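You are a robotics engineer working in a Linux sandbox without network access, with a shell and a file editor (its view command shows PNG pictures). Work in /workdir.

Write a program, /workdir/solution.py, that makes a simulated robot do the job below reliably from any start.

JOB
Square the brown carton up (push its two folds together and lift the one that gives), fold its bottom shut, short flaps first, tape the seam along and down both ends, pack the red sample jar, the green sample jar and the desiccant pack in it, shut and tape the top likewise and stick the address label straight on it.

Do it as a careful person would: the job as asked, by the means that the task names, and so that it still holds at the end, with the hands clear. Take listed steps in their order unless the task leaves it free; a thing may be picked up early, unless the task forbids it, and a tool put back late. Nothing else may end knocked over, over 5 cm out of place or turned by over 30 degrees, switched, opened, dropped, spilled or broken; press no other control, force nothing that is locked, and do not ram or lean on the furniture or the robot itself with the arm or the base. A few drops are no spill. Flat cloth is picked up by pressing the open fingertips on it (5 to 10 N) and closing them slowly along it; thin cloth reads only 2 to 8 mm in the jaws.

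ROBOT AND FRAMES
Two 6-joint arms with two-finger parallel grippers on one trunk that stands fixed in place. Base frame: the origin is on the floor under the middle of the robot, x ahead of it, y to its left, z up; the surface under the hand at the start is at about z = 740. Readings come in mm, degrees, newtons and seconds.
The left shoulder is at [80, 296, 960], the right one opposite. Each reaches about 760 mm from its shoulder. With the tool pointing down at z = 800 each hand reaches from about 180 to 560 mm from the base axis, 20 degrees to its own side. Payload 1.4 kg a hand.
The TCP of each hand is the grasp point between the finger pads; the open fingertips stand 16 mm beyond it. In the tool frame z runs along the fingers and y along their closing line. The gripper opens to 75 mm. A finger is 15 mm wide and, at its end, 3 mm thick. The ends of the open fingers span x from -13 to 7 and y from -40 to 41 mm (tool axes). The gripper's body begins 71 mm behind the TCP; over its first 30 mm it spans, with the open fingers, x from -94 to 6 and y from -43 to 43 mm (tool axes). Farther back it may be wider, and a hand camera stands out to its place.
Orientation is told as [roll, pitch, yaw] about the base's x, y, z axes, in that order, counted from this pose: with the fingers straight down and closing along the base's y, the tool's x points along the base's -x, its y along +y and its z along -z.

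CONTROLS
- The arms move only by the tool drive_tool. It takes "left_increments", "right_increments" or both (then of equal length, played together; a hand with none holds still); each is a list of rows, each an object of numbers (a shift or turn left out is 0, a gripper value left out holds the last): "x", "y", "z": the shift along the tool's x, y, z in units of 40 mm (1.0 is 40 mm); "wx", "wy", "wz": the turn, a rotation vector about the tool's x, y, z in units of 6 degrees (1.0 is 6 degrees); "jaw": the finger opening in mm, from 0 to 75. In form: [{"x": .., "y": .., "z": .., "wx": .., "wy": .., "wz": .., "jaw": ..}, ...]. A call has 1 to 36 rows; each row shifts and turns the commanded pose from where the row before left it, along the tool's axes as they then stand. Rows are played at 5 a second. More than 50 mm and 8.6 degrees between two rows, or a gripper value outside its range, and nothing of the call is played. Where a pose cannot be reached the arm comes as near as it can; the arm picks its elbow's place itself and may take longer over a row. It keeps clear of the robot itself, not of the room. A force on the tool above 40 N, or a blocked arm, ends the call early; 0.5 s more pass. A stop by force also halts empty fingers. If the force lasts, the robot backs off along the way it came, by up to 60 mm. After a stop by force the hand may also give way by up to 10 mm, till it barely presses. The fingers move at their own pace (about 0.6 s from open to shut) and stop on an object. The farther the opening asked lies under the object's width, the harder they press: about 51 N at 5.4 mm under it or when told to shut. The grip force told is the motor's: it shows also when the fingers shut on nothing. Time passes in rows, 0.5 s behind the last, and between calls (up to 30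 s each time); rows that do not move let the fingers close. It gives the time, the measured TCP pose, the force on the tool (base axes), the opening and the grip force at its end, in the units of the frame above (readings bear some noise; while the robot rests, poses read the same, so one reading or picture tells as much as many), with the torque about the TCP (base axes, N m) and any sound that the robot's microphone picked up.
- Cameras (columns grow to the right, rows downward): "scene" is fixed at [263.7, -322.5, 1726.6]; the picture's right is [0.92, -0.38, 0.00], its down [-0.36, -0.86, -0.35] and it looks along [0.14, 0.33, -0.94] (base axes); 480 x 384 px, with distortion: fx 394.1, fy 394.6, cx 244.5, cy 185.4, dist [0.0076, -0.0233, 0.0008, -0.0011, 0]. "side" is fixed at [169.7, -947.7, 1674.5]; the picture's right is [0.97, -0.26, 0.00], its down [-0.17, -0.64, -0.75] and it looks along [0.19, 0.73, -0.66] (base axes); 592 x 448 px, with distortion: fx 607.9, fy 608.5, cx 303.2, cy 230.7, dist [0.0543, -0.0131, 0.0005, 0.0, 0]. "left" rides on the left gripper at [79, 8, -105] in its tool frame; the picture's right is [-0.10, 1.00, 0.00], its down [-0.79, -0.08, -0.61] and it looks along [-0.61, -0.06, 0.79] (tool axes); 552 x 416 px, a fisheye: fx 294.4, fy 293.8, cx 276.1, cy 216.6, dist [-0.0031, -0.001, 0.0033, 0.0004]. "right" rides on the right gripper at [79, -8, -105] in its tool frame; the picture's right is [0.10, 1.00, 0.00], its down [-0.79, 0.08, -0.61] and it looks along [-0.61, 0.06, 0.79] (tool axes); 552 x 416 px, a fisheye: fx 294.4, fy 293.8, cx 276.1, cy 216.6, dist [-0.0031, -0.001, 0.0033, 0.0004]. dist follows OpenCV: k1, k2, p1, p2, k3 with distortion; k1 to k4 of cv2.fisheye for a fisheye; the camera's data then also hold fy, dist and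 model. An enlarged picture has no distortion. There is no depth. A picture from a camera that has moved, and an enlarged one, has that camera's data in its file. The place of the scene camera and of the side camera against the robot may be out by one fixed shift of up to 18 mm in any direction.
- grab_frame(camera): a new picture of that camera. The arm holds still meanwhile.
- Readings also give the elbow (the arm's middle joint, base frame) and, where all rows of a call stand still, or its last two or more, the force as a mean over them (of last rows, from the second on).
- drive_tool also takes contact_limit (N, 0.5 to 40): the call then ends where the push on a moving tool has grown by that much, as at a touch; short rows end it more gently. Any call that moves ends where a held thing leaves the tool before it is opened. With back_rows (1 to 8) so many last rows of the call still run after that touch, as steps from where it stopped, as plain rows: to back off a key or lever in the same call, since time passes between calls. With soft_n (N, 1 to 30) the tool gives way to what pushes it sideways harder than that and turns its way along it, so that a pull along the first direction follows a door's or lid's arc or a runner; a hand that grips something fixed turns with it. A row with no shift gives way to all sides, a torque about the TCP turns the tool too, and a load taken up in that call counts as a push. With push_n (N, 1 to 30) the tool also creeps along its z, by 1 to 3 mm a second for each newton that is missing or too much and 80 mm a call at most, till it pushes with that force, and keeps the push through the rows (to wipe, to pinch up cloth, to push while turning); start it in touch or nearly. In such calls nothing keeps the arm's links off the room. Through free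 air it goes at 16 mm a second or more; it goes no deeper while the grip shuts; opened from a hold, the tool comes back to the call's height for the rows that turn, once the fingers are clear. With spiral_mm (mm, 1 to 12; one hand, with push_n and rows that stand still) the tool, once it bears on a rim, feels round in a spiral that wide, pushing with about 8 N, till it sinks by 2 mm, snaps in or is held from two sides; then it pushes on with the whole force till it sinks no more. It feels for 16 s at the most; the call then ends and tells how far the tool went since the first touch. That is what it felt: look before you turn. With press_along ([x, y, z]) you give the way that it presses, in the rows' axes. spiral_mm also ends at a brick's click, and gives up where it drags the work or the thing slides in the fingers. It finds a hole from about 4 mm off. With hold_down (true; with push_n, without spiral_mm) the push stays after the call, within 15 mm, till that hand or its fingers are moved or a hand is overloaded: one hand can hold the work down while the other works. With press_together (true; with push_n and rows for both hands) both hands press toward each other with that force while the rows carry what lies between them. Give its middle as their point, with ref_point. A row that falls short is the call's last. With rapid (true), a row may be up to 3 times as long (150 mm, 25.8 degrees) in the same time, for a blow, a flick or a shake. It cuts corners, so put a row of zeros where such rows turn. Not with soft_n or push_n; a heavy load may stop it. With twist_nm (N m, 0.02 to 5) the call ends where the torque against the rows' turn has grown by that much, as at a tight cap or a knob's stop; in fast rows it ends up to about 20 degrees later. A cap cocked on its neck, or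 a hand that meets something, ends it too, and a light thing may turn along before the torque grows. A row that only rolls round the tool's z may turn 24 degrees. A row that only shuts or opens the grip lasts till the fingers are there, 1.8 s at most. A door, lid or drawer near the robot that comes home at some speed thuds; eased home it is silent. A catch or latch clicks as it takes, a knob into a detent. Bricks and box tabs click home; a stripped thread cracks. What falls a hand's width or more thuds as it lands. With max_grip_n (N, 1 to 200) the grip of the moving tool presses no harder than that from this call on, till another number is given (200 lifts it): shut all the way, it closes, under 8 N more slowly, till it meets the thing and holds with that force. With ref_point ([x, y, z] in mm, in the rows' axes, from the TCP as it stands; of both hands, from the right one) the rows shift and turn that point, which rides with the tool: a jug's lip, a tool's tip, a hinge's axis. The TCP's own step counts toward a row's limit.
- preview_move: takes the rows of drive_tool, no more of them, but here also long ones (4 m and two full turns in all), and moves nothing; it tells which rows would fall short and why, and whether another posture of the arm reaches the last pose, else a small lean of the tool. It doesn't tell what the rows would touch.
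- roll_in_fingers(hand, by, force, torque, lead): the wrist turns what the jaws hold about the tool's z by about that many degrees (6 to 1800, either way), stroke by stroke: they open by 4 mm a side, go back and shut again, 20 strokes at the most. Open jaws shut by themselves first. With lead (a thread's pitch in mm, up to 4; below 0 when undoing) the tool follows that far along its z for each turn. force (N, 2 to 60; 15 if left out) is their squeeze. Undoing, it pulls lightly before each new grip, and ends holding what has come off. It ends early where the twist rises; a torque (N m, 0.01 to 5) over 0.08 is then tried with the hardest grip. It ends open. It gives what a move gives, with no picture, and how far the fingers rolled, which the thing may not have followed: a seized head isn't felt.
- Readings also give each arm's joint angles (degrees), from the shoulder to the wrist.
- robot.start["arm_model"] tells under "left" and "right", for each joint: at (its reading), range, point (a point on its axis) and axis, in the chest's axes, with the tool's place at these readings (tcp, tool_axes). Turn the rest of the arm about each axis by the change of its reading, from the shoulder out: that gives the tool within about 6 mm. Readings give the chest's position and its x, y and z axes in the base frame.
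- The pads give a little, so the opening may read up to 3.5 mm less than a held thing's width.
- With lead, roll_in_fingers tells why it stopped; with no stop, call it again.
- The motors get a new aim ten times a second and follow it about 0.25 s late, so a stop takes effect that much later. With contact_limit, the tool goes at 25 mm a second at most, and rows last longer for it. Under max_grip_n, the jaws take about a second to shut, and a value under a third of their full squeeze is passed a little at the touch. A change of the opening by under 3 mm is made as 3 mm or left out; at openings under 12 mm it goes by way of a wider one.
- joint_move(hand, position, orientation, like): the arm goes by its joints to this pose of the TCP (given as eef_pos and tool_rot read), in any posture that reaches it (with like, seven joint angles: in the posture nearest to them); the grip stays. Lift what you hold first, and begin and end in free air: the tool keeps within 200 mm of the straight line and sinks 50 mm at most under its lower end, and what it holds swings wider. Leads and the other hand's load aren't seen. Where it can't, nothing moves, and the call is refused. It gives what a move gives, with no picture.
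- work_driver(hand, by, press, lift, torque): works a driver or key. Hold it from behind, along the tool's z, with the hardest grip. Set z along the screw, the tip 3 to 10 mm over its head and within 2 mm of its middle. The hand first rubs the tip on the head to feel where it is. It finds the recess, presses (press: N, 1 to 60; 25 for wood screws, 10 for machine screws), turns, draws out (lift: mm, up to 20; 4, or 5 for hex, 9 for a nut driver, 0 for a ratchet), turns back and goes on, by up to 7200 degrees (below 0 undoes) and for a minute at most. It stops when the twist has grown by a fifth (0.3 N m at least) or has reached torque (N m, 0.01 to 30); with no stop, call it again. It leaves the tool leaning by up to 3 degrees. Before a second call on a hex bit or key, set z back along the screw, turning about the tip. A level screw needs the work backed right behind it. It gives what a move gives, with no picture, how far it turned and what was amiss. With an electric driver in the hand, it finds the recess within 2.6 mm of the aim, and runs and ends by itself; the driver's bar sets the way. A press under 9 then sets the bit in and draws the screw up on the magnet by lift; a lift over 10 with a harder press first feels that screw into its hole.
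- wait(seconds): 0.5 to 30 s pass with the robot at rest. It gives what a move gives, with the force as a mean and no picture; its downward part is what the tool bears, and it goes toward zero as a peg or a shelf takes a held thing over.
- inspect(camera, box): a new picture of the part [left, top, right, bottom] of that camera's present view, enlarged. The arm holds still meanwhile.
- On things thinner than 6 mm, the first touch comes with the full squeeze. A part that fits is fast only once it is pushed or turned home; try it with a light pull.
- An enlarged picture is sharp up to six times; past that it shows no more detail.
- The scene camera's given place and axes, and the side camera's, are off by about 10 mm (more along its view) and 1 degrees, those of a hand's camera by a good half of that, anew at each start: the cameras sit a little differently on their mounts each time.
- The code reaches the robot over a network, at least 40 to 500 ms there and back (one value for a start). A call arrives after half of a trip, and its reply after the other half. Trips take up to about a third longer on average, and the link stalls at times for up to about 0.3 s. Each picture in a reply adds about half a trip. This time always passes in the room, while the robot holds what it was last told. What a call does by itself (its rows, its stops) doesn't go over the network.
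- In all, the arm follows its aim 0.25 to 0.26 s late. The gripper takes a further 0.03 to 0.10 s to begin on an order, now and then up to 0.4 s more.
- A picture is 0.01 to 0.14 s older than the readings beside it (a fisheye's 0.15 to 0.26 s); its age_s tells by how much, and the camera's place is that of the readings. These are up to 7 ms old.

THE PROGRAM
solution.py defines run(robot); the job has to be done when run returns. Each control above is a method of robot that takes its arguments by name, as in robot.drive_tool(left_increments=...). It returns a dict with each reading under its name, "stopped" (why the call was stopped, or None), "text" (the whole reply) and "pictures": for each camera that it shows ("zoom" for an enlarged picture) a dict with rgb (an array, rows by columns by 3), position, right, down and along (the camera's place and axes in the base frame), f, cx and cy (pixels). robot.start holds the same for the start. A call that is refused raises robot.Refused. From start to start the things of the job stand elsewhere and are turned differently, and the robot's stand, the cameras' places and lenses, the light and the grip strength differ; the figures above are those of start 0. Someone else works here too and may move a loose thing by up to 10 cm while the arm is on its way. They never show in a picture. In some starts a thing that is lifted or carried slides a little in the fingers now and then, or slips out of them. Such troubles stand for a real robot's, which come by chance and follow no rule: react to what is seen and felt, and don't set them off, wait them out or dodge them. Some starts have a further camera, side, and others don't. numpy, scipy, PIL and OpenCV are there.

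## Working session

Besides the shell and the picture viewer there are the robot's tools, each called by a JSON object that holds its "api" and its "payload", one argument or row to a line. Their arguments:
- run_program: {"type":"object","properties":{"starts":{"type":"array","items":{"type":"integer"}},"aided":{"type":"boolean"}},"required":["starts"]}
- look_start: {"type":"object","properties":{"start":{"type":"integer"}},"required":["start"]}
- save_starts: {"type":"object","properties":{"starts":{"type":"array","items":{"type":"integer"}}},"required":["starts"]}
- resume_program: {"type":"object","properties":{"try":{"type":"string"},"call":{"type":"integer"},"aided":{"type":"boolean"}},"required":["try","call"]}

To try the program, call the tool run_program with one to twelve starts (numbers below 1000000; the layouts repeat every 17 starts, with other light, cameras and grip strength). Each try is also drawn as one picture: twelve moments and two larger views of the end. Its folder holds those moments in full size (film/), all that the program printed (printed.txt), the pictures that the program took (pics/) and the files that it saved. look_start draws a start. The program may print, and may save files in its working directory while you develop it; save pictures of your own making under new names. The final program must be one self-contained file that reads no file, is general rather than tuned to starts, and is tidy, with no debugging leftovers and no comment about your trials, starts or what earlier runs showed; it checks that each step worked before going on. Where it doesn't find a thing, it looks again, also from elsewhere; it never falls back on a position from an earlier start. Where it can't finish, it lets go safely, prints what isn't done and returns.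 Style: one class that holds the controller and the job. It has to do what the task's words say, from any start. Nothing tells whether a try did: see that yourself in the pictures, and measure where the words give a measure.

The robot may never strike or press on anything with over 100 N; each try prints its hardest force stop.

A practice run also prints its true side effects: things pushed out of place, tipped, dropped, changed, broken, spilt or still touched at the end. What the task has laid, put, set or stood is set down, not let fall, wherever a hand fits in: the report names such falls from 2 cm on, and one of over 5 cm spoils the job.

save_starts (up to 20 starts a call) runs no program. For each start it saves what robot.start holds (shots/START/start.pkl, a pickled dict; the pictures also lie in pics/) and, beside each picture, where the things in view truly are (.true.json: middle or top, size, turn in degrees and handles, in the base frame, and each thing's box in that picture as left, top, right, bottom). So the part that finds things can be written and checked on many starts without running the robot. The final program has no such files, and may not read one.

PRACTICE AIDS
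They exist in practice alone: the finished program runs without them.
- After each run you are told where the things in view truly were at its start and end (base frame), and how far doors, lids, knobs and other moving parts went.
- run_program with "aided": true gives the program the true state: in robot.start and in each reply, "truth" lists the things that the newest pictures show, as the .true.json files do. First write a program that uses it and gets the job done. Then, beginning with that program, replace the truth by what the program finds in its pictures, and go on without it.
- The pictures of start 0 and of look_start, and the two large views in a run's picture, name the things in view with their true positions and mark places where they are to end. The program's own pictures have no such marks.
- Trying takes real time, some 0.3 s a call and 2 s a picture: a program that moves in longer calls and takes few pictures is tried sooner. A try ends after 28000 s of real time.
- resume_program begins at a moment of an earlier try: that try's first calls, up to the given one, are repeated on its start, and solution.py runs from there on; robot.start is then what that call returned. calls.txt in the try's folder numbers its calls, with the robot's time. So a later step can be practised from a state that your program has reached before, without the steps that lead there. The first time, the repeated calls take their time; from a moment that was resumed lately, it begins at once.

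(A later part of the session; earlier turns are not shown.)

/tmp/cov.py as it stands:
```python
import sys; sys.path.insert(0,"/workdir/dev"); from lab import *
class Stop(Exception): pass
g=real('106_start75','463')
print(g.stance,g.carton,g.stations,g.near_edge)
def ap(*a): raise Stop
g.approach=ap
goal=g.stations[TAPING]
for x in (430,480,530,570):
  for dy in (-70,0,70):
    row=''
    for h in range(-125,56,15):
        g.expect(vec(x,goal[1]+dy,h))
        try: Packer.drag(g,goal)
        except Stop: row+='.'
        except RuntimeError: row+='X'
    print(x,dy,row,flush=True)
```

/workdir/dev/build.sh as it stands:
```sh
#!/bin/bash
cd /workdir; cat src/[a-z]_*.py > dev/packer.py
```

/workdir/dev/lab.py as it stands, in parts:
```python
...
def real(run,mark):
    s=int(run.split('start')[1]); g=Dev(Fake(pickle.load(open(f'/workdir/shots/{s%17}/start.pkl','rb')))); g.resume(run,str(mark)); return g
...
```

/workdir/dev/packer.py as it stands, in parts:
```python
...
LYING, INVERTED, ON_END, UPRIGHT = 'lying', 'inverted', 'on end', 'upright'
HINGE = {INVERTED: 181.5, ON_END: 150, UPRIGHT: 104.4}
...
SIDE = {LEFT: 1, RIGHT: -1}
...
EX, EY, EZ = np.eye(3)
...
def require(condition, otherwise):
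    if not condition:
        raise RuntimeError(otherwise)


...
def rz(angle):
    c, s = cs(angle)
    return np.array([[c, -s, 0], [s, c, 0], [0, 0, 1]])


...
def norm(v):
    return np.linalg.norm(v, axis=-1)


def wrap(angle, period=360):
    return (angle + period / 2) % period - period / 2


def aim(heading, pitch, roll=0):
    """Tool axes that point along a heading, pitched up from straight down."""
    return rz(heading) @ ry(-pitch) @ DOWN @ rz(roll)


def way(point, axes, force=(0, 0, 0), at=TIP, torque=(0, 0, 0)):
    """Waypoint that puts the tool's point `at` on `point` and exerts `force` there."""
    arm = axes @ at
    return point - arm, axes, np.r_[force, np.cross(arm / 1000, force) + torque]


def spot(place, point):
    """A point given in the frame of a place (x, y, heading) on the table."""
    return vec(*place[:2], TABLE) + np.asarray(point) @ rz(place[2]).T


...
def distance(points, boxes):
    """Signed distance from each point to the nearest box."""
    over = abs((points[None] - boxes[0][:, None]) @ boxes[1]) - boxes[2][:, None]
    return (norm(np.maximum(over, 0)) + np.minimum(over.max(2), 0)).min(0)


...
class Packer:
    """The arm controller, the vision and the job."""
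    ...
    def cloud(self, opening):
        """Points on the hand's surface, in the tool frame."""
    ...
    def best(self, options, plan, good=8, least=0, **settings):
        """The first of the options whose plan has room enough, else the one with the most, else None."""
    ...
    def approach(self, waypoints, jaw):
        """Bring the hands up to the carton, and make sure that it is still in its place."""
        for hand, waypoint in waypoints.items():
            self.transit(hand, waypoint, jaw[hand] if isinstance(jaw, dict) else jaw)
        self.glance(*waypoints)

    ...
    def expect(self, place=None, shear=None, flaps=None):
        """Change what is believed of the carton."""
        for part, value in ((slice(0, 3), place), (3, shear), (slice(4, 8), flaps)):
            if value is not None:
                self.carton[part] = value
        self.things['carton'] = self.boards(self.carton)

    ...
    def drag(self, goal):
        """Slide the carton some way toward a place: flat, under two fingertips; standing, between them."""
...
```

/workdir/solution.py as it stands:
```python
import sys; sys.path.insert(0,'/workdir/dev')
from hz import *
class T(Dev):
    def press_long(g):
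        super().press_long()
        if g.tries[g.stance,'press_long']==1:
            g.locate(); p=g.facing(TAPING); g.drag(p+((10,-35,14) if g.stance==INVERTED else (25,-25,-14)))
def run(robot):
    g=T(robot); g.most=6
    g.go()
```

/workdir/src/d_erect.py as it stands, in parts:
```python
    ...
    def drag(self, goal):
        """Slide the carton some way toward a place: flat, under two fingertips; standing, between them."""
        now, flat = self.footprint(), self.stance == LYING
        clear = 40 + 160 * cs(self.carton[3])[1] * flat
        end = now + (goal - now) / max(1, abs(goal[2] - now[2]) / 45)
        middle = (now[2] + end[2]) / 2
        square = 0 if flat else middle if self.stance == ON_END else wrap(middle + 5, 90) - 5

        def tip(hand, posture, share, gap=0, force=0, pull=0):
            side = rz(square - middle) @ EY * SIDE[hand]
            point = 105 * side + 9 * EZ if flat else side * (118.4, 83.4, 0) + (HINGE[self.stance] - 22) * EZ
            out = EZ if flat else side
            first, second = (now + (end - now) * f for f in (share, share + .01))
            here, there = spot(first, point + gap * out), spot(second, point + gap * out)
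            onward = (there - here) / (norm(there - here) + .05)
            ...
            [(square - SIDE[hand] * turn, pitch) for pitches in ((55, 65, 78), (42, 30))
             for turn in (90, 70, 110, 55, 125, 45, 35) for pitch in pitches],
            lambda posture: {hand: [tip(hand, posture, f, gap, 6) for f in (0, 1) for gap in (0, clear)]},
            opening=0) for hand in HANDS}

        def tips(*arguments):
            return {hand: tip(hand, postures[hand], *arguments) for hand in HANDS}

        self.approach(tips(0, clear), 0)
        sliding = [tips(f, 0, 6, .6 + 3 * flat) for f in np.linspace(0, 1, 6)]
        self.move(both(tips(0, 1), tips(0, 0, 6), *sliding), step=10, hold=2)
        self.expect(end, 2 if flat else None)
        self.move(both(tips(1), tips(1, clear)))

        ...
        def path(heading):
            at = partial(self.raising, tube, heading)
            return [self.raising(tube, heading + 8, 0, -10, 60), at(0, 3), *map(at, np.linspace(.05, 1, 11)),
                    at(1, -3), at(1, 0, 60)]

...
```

```bash
cd /workdir; cp -r src dev/src_106; cat > /tmp/e.py <<'X'
import sys; sys.path.insert(0,'/workdir/dev'); from ed import *
f='/workdir/src/d_erect.py'
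s=open(f).read()
a=s.index("        square = 0 if flat else middle if self.stance == ON_END")
b=s.index("        self.approach(tips(0, clear), 0)")
new='''        first = 0 if flat else middle if self.stance == ON_END else wrap(middle + 5, 90) - 5
        holds = [(0, first)] if self.stance in (LYING, ON_END) else product((0, -.35, -.7), (first, first + 90))

        def tip(hand, posture, share, gap=0, force=0, pull=0):
            ahead, side, _ = (rz(square - middle) * (along, SIDE[hand], 0)).T
            point = 105 * side + 9 * EZ if flat else (side + ahead) * (118.4, 83.4, 0) + (HINGE[self.stance] - 22) * EZ
            out = EZ if flat else side
            before, after = (now + (end - now) * f for f in (share, share + .01))
            here, there = spot(before, point + gap * out), spot(after, point + gap * out)
            onward = (there - here) / (norm(there - here) + .05)
            return way(here, aim(*posture), pull * onward - force * rz(before[2]) @ out)

        def tips(*arguments):
            return {hand: tip(hand, postures[hand], *arguments) for hand in HANDS}

        for along, square in holds:
            postures = {hand: self.best(
                [(heading, pitch) for pitch in (10, 25, 40, 55) for heading in (0, -25, -50, 25)] if flat else
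                [(square - SIDE[hand] * turn, pitch, roll) for roll in (0, 45 * SIDE[hand])
                 for pitches in ((55, 65, 78), (42, 30)) for turn in (90, 70, 110, 55, 125, 45, 35) for pitch in pitches],
                lambda posture: {hand: [tip(hand, posture, f, gap, 6) for f in (0, 1) for gap in (0, clear)]},
                opening=0) for hand in HANDS}
            if all(postures.values()):
                break
        require(all(postures.values()), 'the hands cannot get at the carton')
'''
open(f,'w').write(s[:a]+new+s[b:])
X
python3 /tmp/e.py; bash dev/build.sh; awk 'length>120{print FILENAME":"FNR}' src/*.py; time python3 /tmp/cov.py
```

```text
src/d_erect.py:149
upright [ 450.7 -169.8  -34.8   89.8   51.9   88.    54.2   88. ] {90: array([ 455., -230.,   90.]), -35: array([ 455., -160.,  -35.]), -40: array([ 540., -180.,  -40.])} 274.0
430 -70 .............
430 0 .............
430 70 .............
480 -70 .............
480 0 .............
480 70 .............
530 -70 .............
530 0 .............
530 70 .............
570 -70 ....X.......X
570 0 .............
570 70 .............
real	0m15.082s
user	0m15.207s
sys	0m0.048s
```

```bash
cd /workdir; cat > /tmp/cov3.py <<'X'
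import sys; sys.path.insert(0,"/workdir/dev"); from lab import *
class Stop(Exception): pass
g=real('106_start75','463')
def ap(W,j):
    f=sys._getframe(1).f_locals; o=[]
    for h in HANDS:
        p,R,_=f['tips'](0)[h]; C=g.cloud(0); C=C[C[:,2]<-10]
        d=distance(p+C@R.T,g.things['carton']).min(); P=f['postures'][h]
        o.append(f"{h[0]}{SIDE[h]*(f['square']-P[0]):.0f}/{P[1]}/{P[2]}:{d:.0f}")
    raise Stop(f"{f['along']},{f['square']:.0f} "+' '.join(o))
g.approach=ap
goal=g.stations[TAPING]
for x in (455,490,540):
    for h in range(-95,26,15):
        g.expect(vec(x,goal[1]-30,h))
        try: Packer.drag(g,goal)
        except Stop as e: print(x,h,e)
        except RuntimeError: print(x,h,'X')
X
python3 /tmp/cov3.py
```

```text
455 -95 0,18 l90/55/0:8 r55/55/0:9
455 -80 0,32 l90/55/0:8 r45/55/0:8
455 -65 0,-50 l35/55/45:-2 r90/55/0:17
455 -50 0,-42 l45/42/45:-0 r90/55/0:20
455 -35 0,-35 l35/55/0:2 r90/55/0:22
455 -20 0,-28 l35/55/0:4 r90/55/0:20
455 -5 0,-20 l45/55/0:11 r90/55/0:17
455 10 0,-12 l55/55/0:18 r90/55/0:14
455 25 0,2 l70/55/0:21 r70/55/0:6
490 -95 0,18 l90/55/0:8 r55/55/0:9
490 -80 0,32 l90/55/0:8 r45/55/0:8
490 -65 0,40 l90/55/0:9 r35/55/0:-0
490 -50 0,-42 l35/42/45:-1 r90/55/0:20
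490 -35 0,-35 l35/42/0:-0 r90/55/0:22
490 -20 0,-28 l35/55/0:4 r90/55/0:20
490 -5 0,-20 l45/55/0:11 r90/55/0:17
490 10 0,-12 l55/55/0:18 r90/55/0:14
490 25 0,2 l70/55/0:21 r70/55/0:6
540 -95 0,18 l55/30/45:0 r55/55/0:9
540 -80 0,32 l90/55/0:8 r35/55/0:3
540 -65 -0.35,40 l90/65/0:14 r35/42/0:1
540 -50 -0.35,-42 l35/55/45:-1 r90/55/0:20
540 -35 0,-35 l35/55/45:-1 r90/55/0:22
540 -20 0,-28 l55/42/45:4 r90/55/0:20
540 -5 0,-20 l35/55/0:7 r90/55/0:17
540 10 0,-12 l55/55/0:18 r90/55/0:14
540 25 0,2 l70/55/0:21 r70/55/0:6
```

```bash
cd /workdir; cat > /tmp/e.py <<'X'
import sys; sys.path.insert(0,'/workdir/dev'); from ed import *
f='/workdir/src/d_erect.py'
s=open(f).read()
a=s.index("            postures = {hand: self.best(\n")
b=s.index("            if all(postures.values()):")
new='''            postures = {hand: self.best(
                [(heading, pitch) for pitch in (10, 25, 40, 55) for heading in (0, -25, -50, 25)] if flat else
                [(square - SIDE[hand] * turn, pitch, SIDE[hand] * roll)
                 for roll, pitches in product((0, 45), ((55, 65, 78), (42, 30)))
                 for turn in (90, 70, 110, 55, 125, 45, 35) for pitch in pitches],
                lambda posture: {hand: [tip(hand, posture, f, gap, 6) for f in (0, 1) for gap in (0, clear)]},
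                opening=0) for hand in HANDS}
'''
open(f,'w').write(s[:a]+new+s[b:])
X
python3 /tmp/e.py; awk 'length>120{print FILENAME":"FNR}' src/*.py; bash dev/stub.sh - - "g.most=6"; (time python3 dev/dry.py 0,13) 2>&1 | tail -30 | cut -c1-160; head -c 300 src/b_arm.py | head -3; tail -3 src/a_head.py; tail -3 src/h_job.py; cat src/z_tail.py
```

```text
  OFFSET fold_pair 1354 left 0 93 93
  OFFSET tape 1534 left 0 97 97
  OFFSET tape 1561 left 0 89 89
 gun [ 380. -599.   25.] [ 347. -519.   10.]
The carton is packed, taped and labelled.
== end call 311 t=979 cpu=29
-- start 13
 carry red r48 [485. 160.]
 drag [ 512. -300.    0.] [ 430. -290.    0.]
  OFFSET drag 1185 left 0 95 84
  OFFSET open_tube 1206 left 56 134 134
  OFFSET open_tube 1206 right 76 153 153
  OFFSET fold_pair 1354 left 0 92 92
 gun [ 447. -669.   10.] [ 455. -669.   25.]
  OFFSET tape 1534 left 0 94 94
  OFFSET tape 1561 left 0 88 88
 carry red r45 [ 541. -163.]
 carry green r10 [ 497. -128.]
 carry pack r30 [ 470. -165.]
  OFFSET fold_pair 1354 left 0 94 94
  OFFSET tape 1534 left 0 99 99
  OFFSET tape 1561 left 0 91 91
 drag [ 477. -130.  -35.] [ 477. -230.  -35.]
 gun [ 455. -669.   25.] [ 447. -669.   10.]
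The carton is packed, taped and labelled.
== end call 306 t=990 cpu=22

real	0m50.857s
user	0m50.932s
sys	0m0.092s
class Packer:
    """The arm controller, the vision and the job."""

        for hue, radius, z in (('orange', 53, 53), ('dark', 37, 54), ('blue', 35.2, 54.5))]
SOLIDS = {'red': [('red', drum(0, 0, 25, 0, 40))], 'green': [('green', drum(0, 0, 25, 0, 40))],
          'gun': [('blue', CORNERS * (62, 11, 14) + (3, -2, 29)), *ROLL]}
                'packing the goods': len(self.packed) == len(GOODS), 'taping the top': UPRIGHT in self.taped,
                'sticking the label on': self.labelled == 'stuck', 'putting the tape gun back': not self.gun_astray()}
        print('Not done:', ', '.join(part for part in done if not done[part]))

def run(robot):
    with warnings.catch_warnings():
        warnings.simplefilter('ignore')
        Packer(robot).work()
```

```bash
cd /workdir; python3 - <<'X'
import glob
for f in sorted(glob.glob('src/[a-z]_*.py')):
    s=open(f).read().strip('\n')+'\n'
    n=f[4]
    s={'a':'','b':'\n\n','z':'\n\n'}.get(n,'\n')+s
    open(f,'w').write(s)
X
cat > dev/final.sh <<'X'
#!/bin/bash
cd /workdir; cat src/[a-z]_*.py > solution.py; bash dev/build.sh; python3 -m py_compile solution.py && wc solution.py
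X
bash dev/final.sh
```

```text
  1984  13260 106438 solution.py
```

{"api": "run_program", "payload": {
  "starts": [101,102,103,104,105,106,107,108,109,110,111,112]
}}

```text
start 101: the program ran to its end; ended at 1185 s after 506 calls; force stops 0; side effects: none; picture: runs/107_start101/film.png
truly, at the start (base frame, mm): brown carton middle [512.0, -170.0, 742.0], turned -90.0 degrees; red sample jar middle [367.0, 44.0, 760.0], turned -23.0 degrees; brown carton inside top [467.0, -170.0, 823.0], turned -90.0 degrees; green sample jar middle [420.0, 181.0, 760.0], turned -123.0 degrees; desiccant pack middle [524.0, 170.0, 752.0], turned 40.0 degrees; address label middle [627.0, 90.0, 815.0], turned -90.0 degrees; brown carton left bottom flap middle [425.0, -135.0, 748.0], turned to 0.0 degrees (shut 90.0, open 0.0); brown carton front bottom flap middle [421.0, -170.0, 742.0], turned to 0.0 degrees (shut 90.0, open 0.0); brown carton left wall middle [512.0, -135.0, 748.0], turned to 2.0 degrees (shut 90.0, open 0.0); brown carton back bottom flap middle [421.0, -330.0, 751.0], turned to 0.0 degrees (shut 90.0, open 0.0); brown carton right bottom flap middle [424.0, -365.0, 745.0], turned to -0.0 degrees (shut 90.0, open 0.0); brown carton back wall middle [512.0, -330.0, 751.0], turned to 178.0 degrees (shut 90.0, open 0.0); brown carton left top flap middle [599.0, -135.0, 748.0], turned to 0.0 degrees (shut 90.0, open 0.0); brown carton right wall middle [512.0, -365.0, 745.0], turned to 2.0 degrees (shut 90.0, open 0.0); brown carton front top flap middle [603.0, -170.0, 742.0], turned to 0.0 degrees (shut 90.0, open 0.0); brown carton back top flap middle [603.0, -330.0, 751.0], turned to 0.0 degrees (shut 90.0, open 0.0)
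truly, at the end (base frame, mm): brown carton middle [402.0, -198.0, 793.0], turned 145.0 degrees; red sample jar middle [511.0, -165.0, 767.0], turned -161.0 degrees; brown carton inside top [448.0, -130.0, 748.0], turned 145.0 degrees; green sample jar middle [466.0, -134.0, 765.0], turned -154.0 degrees; desiccant pack middle [395.0, -96.0, 759.0], turned 143.0 degrees; address label middle [422.0, -159.0, 845.0], turned -125.0 degrees; brown carton front top flap middle [425.0, -164.0, 843.0], turned to 90.1 degrees (shut 90.0, open 0.0); brown carton right top flap middle [385.0, -87.0, 839.0], turned to 89.9 degrees (shut 90.0, open 0.0); brown carton back top flap middle [471.0, -96.0, 843.0], turned to 90.0 degrees (shut 90.0, open 0.0); brown carton left top flap middle [511.0, -173.0, 839.0], turned to 89.9 degrees (shut 90.0, open 0.0)
truly, parts that move: brown carton left bottom flap turns from 90 (shut) to 0 (open) degrees: 0 at the start, 0 to 137.7 on the way, 89.7 at the end; brown carton front bottom flap turns from 90 (shut) to 0 (open) degrees: 0 at the start, -2.3 to 90.3 on the way, 90 at the end; brown carton left wall turns from 90 (shut) to 0 (open) degrees: 2 at the start, 2 to 101.5 on the way, 89.7 at the end; brown carton back bottom flap turns from 90 (shut) to 0 (open) degrees: 0 at the start, -2.1 to 90.3 on the way, 90 at the end; brown carton right bottom flap turns from 90 (shut) to 0 (open) degrees: -0 at the start, -0 to 136.2 on the way, 89.7 at the end; brown carton back wall turns from 90 (shut) to 0 (open) degrees: 178 at the start, 78.6 to 178 on the way, 90.3 at the end; brown carton left top flap turns from 90 (shut) to 0 (open) degrees: 0 at the start, 0 to 128.9 on the way, 89.9 at the end; brown carton right wall turns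 from 90 (shut) to 0 (open) degrees: 2 at the start, 2 to 101.4 on the way, 89.7 at the end
Trouble: stopped in row 23 (left hand): the arm was blocked (hand on something outside); the commanded pose is now the measured one
The carton is packed, taped and labelled.

start 102: the program ran to its end; ended at 1208 s after 491 calls; force stops 0; side effects: none; picture: runs/107_start102/film.png
truly, at the start (base frame, mm): brown carton middle [412.0, -70.0, 742.0], turned -90.0 degrees; red sample jar middle [300.0, 237.0, 760.0], turned 121.0 degrees; brown carton inside top [367.0, -70.0, 823.0], turned -90.0 degrees; green sample jar middle [424.0, 189.0, 760.0], turned -6.0 degrees; desiccant pack middle [430.0, 304.0, 752.0], turned -174.0 degrees; address label middle [527.0, 190.0, 815.0], turned -90.0 degrees; brown carton front bottom flap middle [321.0, -70.0, 742.0], turned to 0.0 degrees (shut 90.0, open 0.0); brown carton left bottom flap middle [325.0, -35.0, 748.0], turned to 0.0 degrees (shut 90.0, open 0.0); brown carton left wall middle [412.0, -35.0, 748.0], turned to 2.0 degrees (shut 90.0, open 0.0); brown carton back bottom flap middle [321.0, -230.0, 751.0], turned to 0.0 degrees (shut 90.0, open 0.0); brown carton back wall middle [412.0, -230.0, 751.0], turned to 178.0 degrees (shut 90.0, open 0.0); brown carton right bottom flap middle [324.0, -265.0, 745.0], turned to -0.0 degrees (shut 90.0, open 0.0); brown carton left top flap middle [499.0, -35.0, 748.0], turned to 0.0 degrees (shut 90.0, open 0.0); brown carton front top flap middle [503.0, -70.0, 742.0], turned to 0.0 degrees (shut 90.0, open 0.0); brown carton right wall middle [412.0, -265.0, 745.0], turned to 2.0 degrees (shut 90.0, open 0.0); brown carton back top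 flap middle [503.0, -230.0, 751.0], turned to 0.0 degrees (shut 90.0, open 0.0)
truly, at the end (base frame, mm): brown carton middle [416.0, -199.0, 792.0], turned 146.0 degrees; red sample jar middle [524.0, -165.0, 767.0], turned 26.0 degrees; brown carton inside top [462.0, -132.0, 748.0], turned 146.0 degrees; desiccant pack middle [409.0, -96.0, 759.0], turned 143.0 degrees; address label middle [438.0, -157.0, 845.0], turned -125.0 degrees; label feeder middle [553.0, 190.0, 777.0], turned -90.0 degrees; brown carton front top flap middle [439.0, -166.0, 843.0], turned to 90.2 degrees (shut 90.0, open 0.0); brown carton right top flap middle [399.0, -89.0, 839.0], turned to 89.9 degrees (shut 90.0, open 0.0); brown carton back top flap middle [485.0, -97.0, 843.0], turned to 90.1 degrees (shut 90.0, open 0.0); brown carton left top flap middle [525.0, -174.0, 839.0], turned to 89.9 degrees (shut 90.0, open 0.0)
truly, parts that move: brown carton front bottom flap turns from 90 (shut) to 0 (open) degrees: 0 at the start, -2.6 to 90.3 on the way, 90 at the end; brown carton left bottom flap turns from 90 (shut) to 0 (open) degrees: 0 at the start, 0 to 139.1 on the way, 89.7 at the end; brown carton left wall turns from 90 (shut) to 0 (open) degrees: 2 at the start, 2 to 97 on the way, 89.8 at the end; brown carton back bottom flap turns from 90 (shut) to 0 (open) degrees: 0 at the start, -2.1 to 90.3 on the way, 90 at the end; brown carton back wall turns from 90 (shut) to 0 (open) degrees: 178 at the start, 83 to 178 on the way, 90.2 at the end; brown carton right bottom flap turns from 90 (shut) to 0 (open) degrees: -0 at the start, -0 to 138.1 on the way, 89.7 at the end; brown carton left top flap turns from 90 (shut) to 0 (open) degrees: 0 at the start, 0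 to 128.9 on the way, 89.9 at the end; brown carton front top flap turns from 90 (shut) to 0 (open) degrees: 0 at the start, -0.6 to 90.3 on the way, 90.2 at the end
The carton is packed, taped and labelled.

start 103: the program ran to its end; ended at 1337 s after 525 calls; force stops 0; side effects: none; picture: runs/107_start103/film.png
truly, at the start (base frame, mm): red sample jar middle [323.0, -84.0, 760.0], turned 158.0 degrees; brown carton inside top [473.0, -120.0, 823.0], turned -89.0 degrees; green sample jar middle [394.0, 214.0, 760.0], turned -178.0 degrees; desiccant pack middle [395.0, 102.0, 752.0], turned -1.0 degrees; address label middle [571.0, 132.0, 815.0], turned -79.0 degrees; brown carton left bottom flap middle [430.0, -85.0, 748.0], turned to 0.0 degrees (shut 90.0, open 0.0); brown carton front bottom flap middle [426.0, -120.0, 742.0], turned to 0.0 degrees (shut 90.0, open 0.0); brown carton back bottom flap middle [428.0, -280.0, 751.0], turned to 0.0 degrees (shut 90.0, open 0.0); brown carton left wall middle [517.0, -84.0, 748.0], turned to 2.0 degrees (shut 90.0, open 0.0); brown carton back wall middle [519.0, -279.0, 751.0], turned to 178.0 degrees (shut 90.0, open 0.0); label feeder middle [597.0, 137.0, 777.0], turned -79.0 degrees; brown carton left top flap middle [605.0, -83.0, 748.0], turned to 0.0 degrees (shut 90.0, open 0.0); brown carton front top flap middle [609.0, -118.0, 742.0], turned to 0.0 degrees (shut 90.0, open 0.0); brown carton back top flap middle [611.0, -278.0, 751.0], turned to 0.0 degrees (shut 90.0, open 0.0)
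truly, at the end (base frame, mm): brown carton middle [398.0, -238.0, 792.0], turned 143.0 degrees; red sample jar middle [507.0, -215.0, 767.0], turned 76.0 degrees; brown carton inside top [448.0, -172.0, 748.0], turned 143.0 degrees; green sample jar middle [466.0, -182.0, 765.0], turned 152.0 degrees; desiccant pack middle [399.0, -133.0, 759.0], turned 139.0 degrees; address label middle [426.0, -204.0, 845.0], turned -128.0 degrees; label feeder middle [597.0, 137.0, 777.0], turned -79.0 degrees; brown carton front top flap middle [423.0, -205.0, 843.0], turned to 90.1 degrees (shut 90.0, open 0.0); brown carton right top flap middle [387.0, -126.0, 839.0], turned to 89.8 degrees (shut 90.0, open 0.0)
truly, parts that move: brown carton left bottom flap turns from 90 (shut) to 0 (open) degrees: 0 at the start, 0 to 139.1 on the way, 89.7 at the end; brown carton front bottom flap turns from 90 (shut) to 0 (open) degrees: 0 at the start, -2.7 to 90.3 on the way, 90 at the end; brown carton back bottom flap turns from 90 (shut) to 0 (open) degrees: 0 at the start, -2.1 to 90.3 on the way, 90 at the end; brown carton left wall turns from 90 (shut) to 0 (open) degrees: 2 at the start, 2 to 102 on the way, 89.7 at the end; brown carton back wall turns from 90 (shut) to 0 (open) degrees: 178 at the start, 78 to 178 on the way, 90.3 at the end; brown carton left top flap turns from 90 (shut) to 0 (open) degrees: 0 at the start, 0 to 128.9 on the way, 89.8 at the end; brown carton front top flap turns from 90 (shut) to 0 (open) degrees: 0 at the start, -3.3 to 90.3 on the way, 90.1 at the end; brown carton back top flap turns from 90 (shut) to 0 (open) degrees: 0 at the start, 0 to 90.3 on the way, 90 at the end
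The carton is packed, taped and labelled.

start 104: the program ran to its end; ended at 1266 s after 513 calls; force stops 0; side effects: none; picture: runs/107_start104/film.png
truly, at the start (base frame, mm): brown carton middle [500.0, -211.0, 742.0], turned -73.0 degrees; red sample jar middle [569.0, 140.0, 760.0], turned 179.0 degrees; brown carton inside top [458.0, -224.0, 823.0], turned -73.0 degrees; green sample jar middle [451.0, 72.0, 760.0], turned 68.0 degrees; desiccant pack middle [564.0, 8.0, 752.0], turned 129.0 degrees; address label middle [703.0, 62.0, 815.0], turned -123.0 degrees; brown carton left bottom flap middle [407.0, -203.0, 748.0], turned to 0.0 degrees (shut 90.0, open 0.0); brown carton front bottom flap middle [413.0, -238.0, 742.0], turned to 0.0 degrees (shut 90.0, open 0.0); brown carton left wall middle [490.0, -178.0, 748.0], turned to 2.0 degrees (shut 90.0, open 0.0); brown carton back bottom flap middle [459.0, -391.0, 751.0], turned to 0.0 degrees (shut 90.0, open 0.0); brown carton right bottom flap middle [473.0, -423.0, 745.0], turned to -0.0 degrees (shut 90.0, open 0.0); brown carton back wall middle [547.0, -365.0, 751.0], turned to 178.0 degrees (shut 90.0, open 0.0); brown carton left top flap middle [574.0, -153.0, 748.0], turned to 0.0 degrees (shut 90.0, open 0.0); brown carton front top flap middle [588.0, -185.0, 742.0], turned to 0.0 degrees (shut 90.0, open 0.0); brown carton back top flap middle [634.0, -338.0, 751.0], turned to 0.0 degrees (shut 90.0, open 0.0); blue tape gun middle [585.0, -560.0, 769.0], turned 25.0 degrees
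truly, at the end (base frame, mm): brown carton middle [431.0, -213.0, 792.0], turned 146.0 degrees; red sample jar middle [538.0, -181.0, 767.0], turned 159.0 degrees; brown carton inside top [476.0, -145.0, 748.0], turned 146.0 degrees; green sample jar middle [495.0, -151.0, 765.0], turned 40.0 degrees; desiccant pack middle [423.0, -103.0, 759.0], turned -37.0 degrees; address label middle [452.0, -181.0, 845.0], turned -125.0 degrees; brown carton front top flap middle [454.0, -179.0, 843.0], turned to 90.2 degrees (shut 90.0, open 0.0); brown carton right top flap middle [413.0, -102.0, 839.0], turned to 89.9 degrees (shut 90.0, open 0.0)
truly, parts that move: brown carton left bottom flap turns from 90 (shut) to 0 (open) degrees: 0 at the start, 0 to 139.4 on the way, 89.7 at the end; brown carton front bottom flap turns from 90 (shut) to 0 (open) degrees: 0 at the start, -4.1 to 90.3 on the way, 90 at the end; brown carton left wall turns from 90 (shut) to 0 (open) degrees: 2 at the start, 2 to 100.4 on the way, 89.8 at the end; brown carton back bottom flap turns from 90 (shut) to 0 (open) degrees: 0 at the start, -2.1 to 90.3 on the way, 90 at the end; brown carton right bottom flap turns from 90 (shut) to 0 (open) degrees: -0 at the start, -0 to 137.5 on the way, 89.7 at the end; brown carton back wall turns from 90 (shut) to 0 (open) degrees: 178 at the start, 79.6 to 178 on the way, 90.2 at the end; brown carton left top flap turns from 90 (shut) to 0 (open) degrees: 0 at the start, 0 to 128.9 on the way, 89.9 at the end; brown carton front top flap turns from 90 (shut) to 0 (open) degrees: 0 at the start, -3.1 to 90.3 on the way, 90.2 at the end
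The carton is packed, taped and labelled.

start 105: the program ran to its end; ended at 1003 s after 426 calls; force stops 0; side effects: none; picture: runs/107_start105/film.png
truly, at the start (base frame, mm): red sample jar middle [260.0, 90.0, 760.0], turned 144.0 degrees; brown carton inside top [435.0, -118.0, 823.0], turned -131.0 degrees; green sample jar middle [371.0, 293.0, 760.0], turned -78.0 degrees; desiccant pack middle [374.0, 79.0, 752.0], turned 29.0 degrees; address label middle [514.0, 126.0, 815.0], turned -112.0 degrees; brown carton back bottom flap middle [295.0, -209.0, 751.0], turned to 0.0 degrees (shut 90.0, open 0.0); brown carton front bottom flap middle [399.0, -88.0, 742.0], turned to 0.0 degrees (shut 90.0, open 0.0); brown carton left bottom flap middle [425.0, -63.0, 748.0], turned to 0.0 degrees (shut 90.0, open 0.0); label feeder middle [538.0, 116.0, 777.0], turned -112.0 degrees; brown carton right bottom flap middle [275.0, -238.0, 745.0], turned to -0.0 degrees (shut 90.0, open 0.0); brown carton back wall middle [364.0, -268.0, 751.0], turned to 178.0 degrees (shut 90.0, open 0.0); brown carton left wall middle [491.0, -120.0, 748.0], turned to 2.0 degrees (shut 90.0, open 0.0); brown carton right wall middle [341.0, -295.0, 745.0], turned to 2.0 degrees (shut 90.0, open 0.0); brown carton back top flap middle [434.0, -328.0, 751.0], turned to 0.0 degrees (shut 90.0, open 0.0); brown carton front top flap middle [538.0, -206.0, 742.0], turned to 0.0 degrees (shut 90.0, open 0.0); brown carton left top flap middle [558.0, -177.0, 748.0], turned to 0.0 degrees (shut 90.0, open 0.0)
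truly, at the end (base frame, mm): brown carton middle [383.0, -206.0, 871.0], turned -53.0 degrees; red sample jar middle [260.0, 90.0, 760.0], turned 144.0 degrees; brown carton inside top [448.0, -157.0, 916.0], turned -53.0 degrees; green sample jar middle [371.0, 293.0, 760.0], turned -78.0 degrees; desiccant pack middle [358.0, 160.0, 752.0], turned 60.0 degrees; address label middle [514.0, 126.0, 815.0], turned -112.0 degrees; brown carton front bottom flap middle [372.0, -214.0, 960.0], turned to -18.5 degrees (shut 90.0, open 0.0); brown carton left bottom flap middle [389.0, -146.0, 955.0], turned to 24.1 degrees (shut 90.0, open 0.0); brown carton back bottom flap middle [541.0, -241.0, 963.0], turned to -1.3 degrees (shut 90.0, open 0.0); brown carton right bottom flap middle [531.0, -316.0, 959.0], turned to 1.3 degrees (shut 90.0, open 0.0); label feeder middle [538.0, 116.0, 777.0], turned -112.0 degrees; brown carton left wall middle [393.0, -130.0, 871.0], turned to 39.3 degrees (shut 90.0, open 0.0); brown carton right wall middle [531.0, -317.0, 871.0], turned to 39.3 degrees (shut 90.0, open 0.0); brown carton back wall middle [541.0, -241.0, 871.0], turned to 140.7 degrees (shut 90.0, open 0.0); brown carton front top flap middle [379.0, -209.0, 780.0], turned to -7.1 degrees (shut 90.0, open 0.0)
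truly, parts that move: brown carton back bottom flap turns from 90 (shut) to 0 (open) degrees: 0 at the start, -4.3 to 0.1 on the way, -1.3 at the end; brown carton front bottom flap turns from 90 (shut) to 0 (open) degrees: 0 at the start, -38.4 to 0.1 on the way, -18.5 at the end; brown carton left bottom flap turns from 90 (shut) to 0 (open) degrees: 0 at the start, 0 to 73.6 on the way, 24.1 at the end; brown carton right bottom flap turns from 90 (shut) to 0 (open) degrees: -0 at the start, -1.1 to 5.9 on the way, 1.3 at the end; brown carton back wall turns from 90 (shut) to 0 (open) degrees: 178 at the start, 81.5 to 178 on the way, 140.7 at the end; brown carton left wall turns from 90 (shut) to 0 (open) degrees: 2 at the start, 2 to 98.5 on the way, 39.3 at the end; brown carton right wall turns from 90 (shut) to 0 (open) degrees: 2 at the start, 2 to 98.5 on the way, 39.3 at the end; brown carton back top flap turns from 90 (shut) to 0 (open) degrees: 0 at the start, -0.4 to 1.6 on the way, 0.2 at the end
Trouble: the flap is not in the fingers
Not done: taping the bottom, packing the goods, taping the top, sticking the label on, putting the tape gun back

start 106: the program ran to its end; ended at 1285 s after 485 calls; force stops 0; side effects: none; picture: runs/107_start106/film.png
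truly, at the start (base frame, mm): brown carton middle [522.0, -91.0, 742.0], turned -94.0 degrees; red sample jar middle [494.0, 137.0, 760.0], turned -35.0 degrees; brown carton inside top [477.0, -88.0, 823.0], turned -94.0 degrees; green sample jar middle [410.0, 79.0, 760.0], turned 158.0 degrees; desiccant pack middle [395.0, 160.0, 752.0], turned 4.0 degrees; address label middle [614.0, 110.0, 815.0], turned -76.0 degrees; brown carton front bottom flap middle [431.0, -85.0, 742.0], turned to 0.0 degrees (shut 90.0, open 0.0); brown carton left bottom flap middle [437.0, -50.0, 748.0], turned to 0.0 degrees (shut 90.0, open 0.0); brown carton back bottom flap middle [419.0, -244.0, 751.0], turned to 0.0 degrees (shut 90.0, open 0.0); brown carton right bottom flap middle [421.0, -279.0, 745.0], turned to -0.0 degrees (shut 90.0, open 0.0); brown carton left wall middle [524.0, -56.0, 748.0], turned to 2.0 degrees (shut 90.0, open 0.0); brown carton back wall middle [510.0, -251.0, 751.0], turned to 178.0 degrees (shut 90.0, open 0.0); brown carton right wall middle [508.0, -286.0, 745.0], turned to 2.0 degrees (shut 90.0, open 0.0); brown carton left top flap middle [612.0, -62.0, 748.0], turned to 0.0 degrees (shut 90.0, open 0.0); brown carton front top flap middle [613.0, -98.0, 742.0], turned to 0.0 degrees (shut 90.0, open 0.0); label feeder middle [639.0, 117.0, 777.0], turned -76.0 degrees
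truly, at the end (base frame, mm): brown carton middle [411.0, -265.0, 792.0], turned 144.0 degrees; red sample jar middle [522.0, -238.0, 767.0], turned -84.0 degrees; brown carton inside top [459.0, -198.0, 748.0], turned 144.0 degrees; green sample jar middle [481.0, -207.0, 766.0], turned 97.0 degrees; desiccant pack middle [406.0, -157.0, 759.0], turned 141.0 degrees; address label middle [442.0, -227.0, 845.0], turned -127.0 degrees; brown carton right top flap middle [397.0, -153.0, 839.0], turned to 89.9 degrees (shut 90.0, open 0.0); brown carton front top flap middle [435.0, -231.0, 843.0], turned to 90.2 degrees (shut 90.0, open 0.0); label feeder middle [639.0, 116.0, 777.0], turned -76.0 degrees; brown carton back top flap middle [482.0, -164.0, 843.0], turned to 90.0 degrees (shut 90.0, open 0.0); brown carton right wall middle [364.0, -130.0, 792.0], turned to 89.7 degrees (shut 90.0, open 0.0)
truly, parts that move: brown carton front bottom flap turns from 90 (shut) to 0 (open) degrees: 0 at the start, -2.7 to 90.3 on the way, 90 at the end; brown carton left bottom flap turns from 90 (shut) to 0 (open) degrees: 0 at the start, 0 to 138.5 on the way, 89.7 at the end; brown carton back bottom flap turns from 90 (shut) to 0 (open) degrees: 0 at the start, -2.2 to 90.3 on the way, 90 at the end; brown carton right bottom flap turns from 90 (shut) to 0 (open) degrees: -0 at the start, -0 to 138 on the way, 89.7 at the end; brown carton left wall turns from 90 (shut) to 0 (open) degrees: 2 at the start, 2 to 97.2 on the way, 89.7 at the end; brown carton back wall turns from 90 (shut) to 0 (open) degrees: 178 at the start, 82.8 to 178 on the way, 90.3 at the end; brown carton right wall turns from 90 (shut) to 0 (open) degrees: 2 at the start, 2 to 97.2 on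 the way, 89.7 at the end; brown carton left top flap turns from 90 (shut) to 0 (open) degrees: 0 at the start, 0 to 128.9 on the way, 89.9 at the end
The carton is packed, taped and labelled.

start 107: the program ran to its end; ended at 1282 s after 487 calls; force stops 0; side effects: none; picture: runs/107_start107/film.png
truly, at the start (base frame, mm): brown carton middle [462.0, -120.0, 742.0], turned -90.0 degrees; red sample jar middle [456.0, 249.0, 760.0], turned 157.0 degrees; brown carton inside top [417.0, -120.0, 823.0], turned -90.0 degrees; green sample jar middle [355.0, 51.0, 760.0], turned -69.0 degrees; desiccant pack middle [314.0, 248.0, 752.0], turned 79.0 degrees; address label middle [577.0, 140.0, 815.0], turned -90.0 degrees; brown carton left bottom flap middle [375.0, -85.0, 748.0], turned to 0.0 degrees (shut 90.0, open 0.0); brown carton front bottom flap middle [371.0, -120.0, 742.0], turned to 0.0 degrees (shut 90.0, open 0.0); brown carton back bottom flap middle [371.0, -280.0, 751.0], turned to 0.0 degrees (shut 90.0, open 0.0); brown carton left wall middle [462.0, -85.0, 748.0], turned to 2.0 degrees (shut 90.0, open 0.0); label feeder middle [603.0, 140.0, 777.0], turned -90.0 degrees; brown carton right bottom flap middle [374.0, -315.0, 745.0], turned to -0.0 degrees (shut 90.0, open 0.0); brown carton back wall middle [462.0, -280.0, 751.0], turned to 178.0 degrees (shut 90.0, open 0.0); brown carton right wall middle [462.0, -315.0, 745.0], turned to 2.0 degrees (shut 90.0, open 0.0); brown carton left top flap middle [549.0, -85.0, 748.0], turned to 0.0 degrees (shut 90.0, open 0.0); brown carton front top flap middle [553.0, -120.0, 742.0], turned to 0.0 degrees (shut 90.0, open 0.0)
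truly, at the end (base frame, mm): brown carton middle [410.0, -208.0, 792.0], turned 145.0 degrees; red sample jar middle [523.0, -179.0, 767.0], turned -137.0 degrees; brown carton inside top [457.0, -141.0, 748.0], turned 145.0 degrees; green sample jar middle [478.0, -145.0, 765.0], turned -98.0 degrees; address label middle [435.0, -168.0, 845.0], turned -125.0 degrees; label feeder middle [603.0, 140.0, 777.0], turned -90.0 degrees; brown carton front top flap middle [434.0, -174.0, 843.0], turned to 90.1 degrees (shut 90.0, open 0.0); brown carton right top flap middle [394.0, -97.0, 839.0], turned to 89.8 degrees (shut 90.0, open 0.0); brown carton back top flap middle [480.0, -107.0, 843.0], turned to 90.1 degrees (shut 90.0, open 0.0)
truly, parts that move: brown carton left bottom flap turns from 90 (shut) to 0 (open) degrees: 0 at the start, 0 to 138.9 on the way, 89.7 at the end; brown carton front bottom flap turns from 90 (shut) to 0 (open) degrees: 0 at the start, -2.4 to 90.3 on the way, 90 at the end; brown carton back bottom flap turns from 90 (shut) to 0 (open) degrees: 0 at the start, -2.3 to 90.3 on the way, 90 at the end; brown carton left wall turns from 90 (shut) to 0 (open) degrees: 2 at the start, 2 to 97.3 on the way, 89.7 at the end; brown carton right bottom flap turns from 90 (shut) to 0 (open) degrees: -0 at the start, -0 to 137.9 on the way, 89.7 at the end; brown carton back wall turns from 90 (shut) to 0 (open) degrees: 178 at the start, 82.7 to 178 on the way, 90.3 at the end; brown carton right wall turns from 90 (shut) to 0 (open) degrees: 2 at the start, 2 to 97.3 on the way, 89.7 at the end; brown carton left top flap turns from 90 (shut) to 0 (open) degrees: 0 at the start, 0 to 128.8 on the way, 89.8 at the end
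The carton is packed, taped and labelled.

start 108: the program ran to its end; ended at 1187 s after 515 calls; force stops 0; side effects: none; picture: runs/107_start108/film.png
truly, at the start (base frame, mm): brown carton middle [510.0, -117.0, 742.0], turned -66.0 degrees; red sample jar middle [423.0, 61.0, 760.0], turned 62.0 degrees; brown carton inside top [469.0, -135.0, 823.0], turned -66.0 degrees; green sample jar middle [309.0, 303.0, 760.0], turned -32.0 degrees; desiccant pack middle [393.0, 156.0, 752.0], turned 158.0 degrees; address label middle [574.0, 134.0, 815.0], turned -88.0 degrees; brown carton left bottom flap middle [416.0, -121.0, 748.0], turned to 0.0 degrees (shut 90.0, open 0.0); brown carton front bottom flap middle [426.0, -154.0, 742.0], turned to 0.0 degrees (shut 90.0, open 0.0); brown carton left wall middle [495.0, -85.0, 748.0], turned to 2.0 degrees (shut 90.0, open 0.0); label feeder middle [600.0, 135.0, 777.0], turned -88.0 degrees; brown carton back bottom flap middle [491.0, -300.0, 751.0], turned to 0.0 degrees (shut 90.0, open 0.0); brown carton left top flap middle [575.0, -50.0, 748.0], turned to 0.0 degrees (shut 90.0, open 0.0); brown carton right bottom flap middle [509.0, -331.0, 745.0], turned to -0.0 degrees (shut 90.0, open 0.0); brown carton front top flap middle [593.0, -80.0, 742.0], turned to 0.0 degrees (shut 90.0, open 0.0); brown carton back wall middle [575.0, -263.0, 751.0], turned to 178.0 degrees (shut 90.0, open 0.0); brown carton right wall middle [589.0, -296.0, 745.0], turned to 2.0 degrees (shut 90.0, open 0.0)
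truly, at the end (base frame, mm): brown carton middle [409.0, -206.0, 792.0], turned 145.0 degrees; red sample jar middle [522.0, -178.0, 767.0], turned 10.0 degrees; brown carton inside top [456.0, -139.0, 748.0], turned 145.0 degrees; green sample jar middle [477.0, -146.0, 766.0], turned -62.0 degrees; desiccant pack middle [406.0, -104.0, 759.0], turned -40.0 degrees; address label middle [432.0, -166.0, 845.0], turned -125.0 degrees; label feeder middle [600.0, 135.0, 777.0], turned -88.0 degrees; brown carton front top flap middle [432.0, -173.0, 843.0], turned to 90.2 degrees (shut 90.0, open 0.0); brown carton right top flap middle [393.0, -95.0, 839.0], turned to 89.9 degrees (shut 90.0, open 0.0)
truly, parts that move: brown carton left bottom flap turns from 90 (shut) to 0 (open) degrees: 0 at the start, 0 to 138.9 on the way, 89.7 at the end; brown carton front bottom flap turns from 90 (shut) to 0 (open) degrees: 0 at the start, -2.3 to 90.3 on the way, 90 at the end; brown carton left wall turns from 90 (shut) to 0 (open) degrees: 2 at the start, 2 to 92.8 on the way, 89.8 at the end; brown carton back bottom flap turns from 90 (shut) to 0 (open) degrees: 0 at the start, -2.1 to 90.3 on the way, 90 at the end; brown carton left top flap turns from 90 (shut) to 0 (open) degrees: 0 at the start, 0 to 128.9 on the way, 89.9 at the end; brown carton right bottom flap turns from 90 (shut) to 0 (open) degrees: -0 at the start, -0 to 137.7 on the way, 89.7 at the end; brown carton front top flap turns from 90 (shut) to 0 (open) degrees: 0 at the start, -3.3 to 90.3 on the way, 90.2 at the end; brown carton back wall turns from 90 (shut) to 0 (open) degrees: 178 at the start, 87.3 to 178 on the way, 90.2 at the end
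The carton is packed, taped and labelled.

start 109: the program ran to its end; ended at 1414 s after 590 calls; force stops 0; side effects: none; picture: runs/107_start109/film.png
truly, at the start (base frame, mm): brown carton middle [423.0, -175.0, 742.0], turned -90.0 degrees; red sample jar middle [315.0, -5.0, 760.0], turned -73.0 degrees; brown carton inside top [378.0, -175.0, 823.0], turned -90.0 degrees; green sample jar middle [386.0, 106.0, 760.0], turned -114.0 degrees; desiccant pack middle [485.0, 42.0, 752.0], turned 97.0 degrees; address label middle [577.0, 40.0, 815.0], turned -90.0 degrees; brown carton front bottom flap middle [331.0, -175.0, 742.0], turned to 0.0 degrees (shut 90.0, open 0.0); brown carton left bottom flap middle [335.0, -140.0, 748.0], turned to 0.0 degrees (shut 90.0, open 0.0); brown carton left wall middle [423.0, -140.0, 748.0], turned to 2.0 degrees (shut 90.0, open 0.0); brown carton back bottom flap middle [331.0, -335.0, 751.0], turned to 0.0 degrees (shut 90.0, open 0.0); brown carton back wall middle [422.0, -335.0, 751.0], turned to 178.0 degrees (shut 90.0, open 0.0); brown carton right bottom flap middle [335.0, -370.0, 745.0], turned to -0.0 degrees (shut 90.0, open 0.0); brown carton left top flap middle [510.0, -140.0, 748.0], turned to 0.0 degrees (shut 90.0, open 0.0); brown carton right wall middle [422.0, -370.0, 745.0], turned to 2.0 degrees (shut 90.0, open 0.0); brown carton front top flap middle [514.0, -175.0, 742.0], turned to 0.0 degrees (shut 90.0, open 0.0); brown carton back top flap middle [514.0, -335.0, 751.0], turned to 0.0 degrees (shut 90.0, open 0.0)
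truly, at the end (base frame, mm): brown carton middle [405.0, -292.0, 792.0], turned 145.0 degrees; red sample jar middle [516.0, -262.0, 767.0], turned -155.0 degrees; brown carton inside top [452.0, -225.0, 748.0], turned 145.0 degrees; green sample jar middle [469.0, -232.0, 765.0], turned -145.0 degrees; desiccant pack middle [404.0, -188.0, 759.0], turned -41.0 degrees; address label middle [430.0, -250.0, 845.0], turned -126.0 degrees; brown carton right top flap middle [390.0, -181.0, 839.0], turned to 89.8 degrees (shut 90.0, open 0.0); brown carton front top flap middle [428.0, -259.0, 843.0], turned to 90.1 degrees (shut 90.0, open 0.0); label feeder middle [603.0, 40.0, 777.0], turned -90.0 degrees; brown carton back top flap middle [476.0, -191.0, 843.0], turned to 90.1 degrees (shut 90.0, open 0.0); brown carton right wall middle [357.0, -157.0, 792.0], turned to 89.6 degrees (shut 90.0, open 0.0)
truly, parts that move: brown carton front bottom flap turns from 90 (shut) to 0 (open) degrees: 0 at the start, -2.6 to 90.3 on the way, 90 at the end; brown carton left bottom flap turns from 90 (shut) to 0 (open) degrees: 0 at the start, 0 to 139.9 on the way, 89.7 at the end; brown carton left wall turns from 90 (shut) to 0 (open) degrees: 2 at the start, 2 to 101.1 on the way, 89.6 at the end; brown carton back bottom flap turns from 90 (shut) to 0 (open) degrees: 0 at the start, -2.2 to 90.3 on the way, 90 at the end; brown carton back wall turns from 90 (shut) to 0 (open) degrees: 178 at the start, 78.9 to 178 on the way, 90.4 at the end; brown carton right bottom flap turns from 90 (shut) to 0 (open) degrees: -0 at the start, -0 to 137.5 on the way, 89.7 at the end; brown carton left top flap turns from 90 (shut) to 0 (open) degrees: 0 at the start, 0 to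 128.9 on the way, 89.8 at the end; brown carton right wall turns from 90 (shut) to 0 (open) degrees: 2 at the start, 2 to 101.1 on the way, 89.6 at the end
The carton is packed, taped and labelled.

start 110: the program ran to its end; ended at 1257 s after 518 calls; force stops 0; side effects: none; picture: runs/107_start110/film.png
truly, at the start (base frame, mm): brown carton middle [375.0, -99.0, 742.0], turned -73.0 degrees; red sample jar middle [476.0, 290.0, 760.0], turned -89.0 degrees; brown carton inside top [332.0, -112.0, 823.0], turned -73.0 degrees; green sample jar middle [345.0, 167.0, 760.0], turned 54.0 degrees; desiccant pack middle [444.0, 124.0, 752.0], turned 101.0 degrees; address label middle [598.0, 135.0, 815.0], turned -62.0 degrees; brown carton left bottom flap middle [281.0, -92.0, 748.0], turned to 0.0 degrees (shut 90.0, open 0.0); brown carton left wall middle [365.0, -66.0, 748.0], turned to 2.0 degrees (shut 90.0, open 0.0); brown carton front bottom flap middle [288.0, -126.0, 742.0], turned to 0.0 degrees (shut 90.0, open 0.0); brown carton left top flap middle [448.0, -40.0, 748.0], turned to 0.0 degrees (shut 90.0, open 0.0); brown carton front top flap middle [462.0, -72.0, 742.0], turned to 0.0 degrees (shut 90.0, open 0.0); brown carton back bottom flap middle [335.0, -279.0, 751.0], turned to 0.0 degrees (shut 90.0, open 0.0); brown carton back wall middle [422.0, -252.0, 751.0], turned to 178.0 degrees (shut 90.0, open 0.0); brown carton right bottom flap middle [349.0, -311.0, 745.0], turned to -0.0 degrees (shut 90.0, open 0.0); brown carton back top flap middle [510.0, -225.0, 751.0], turned to 0.0 degrees (shut 90.0, open 0.0); brown carton right wall middle [433.0, -286.0, 745.0], turned to 2.0 degrees (shut 90.0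, open 0.0)
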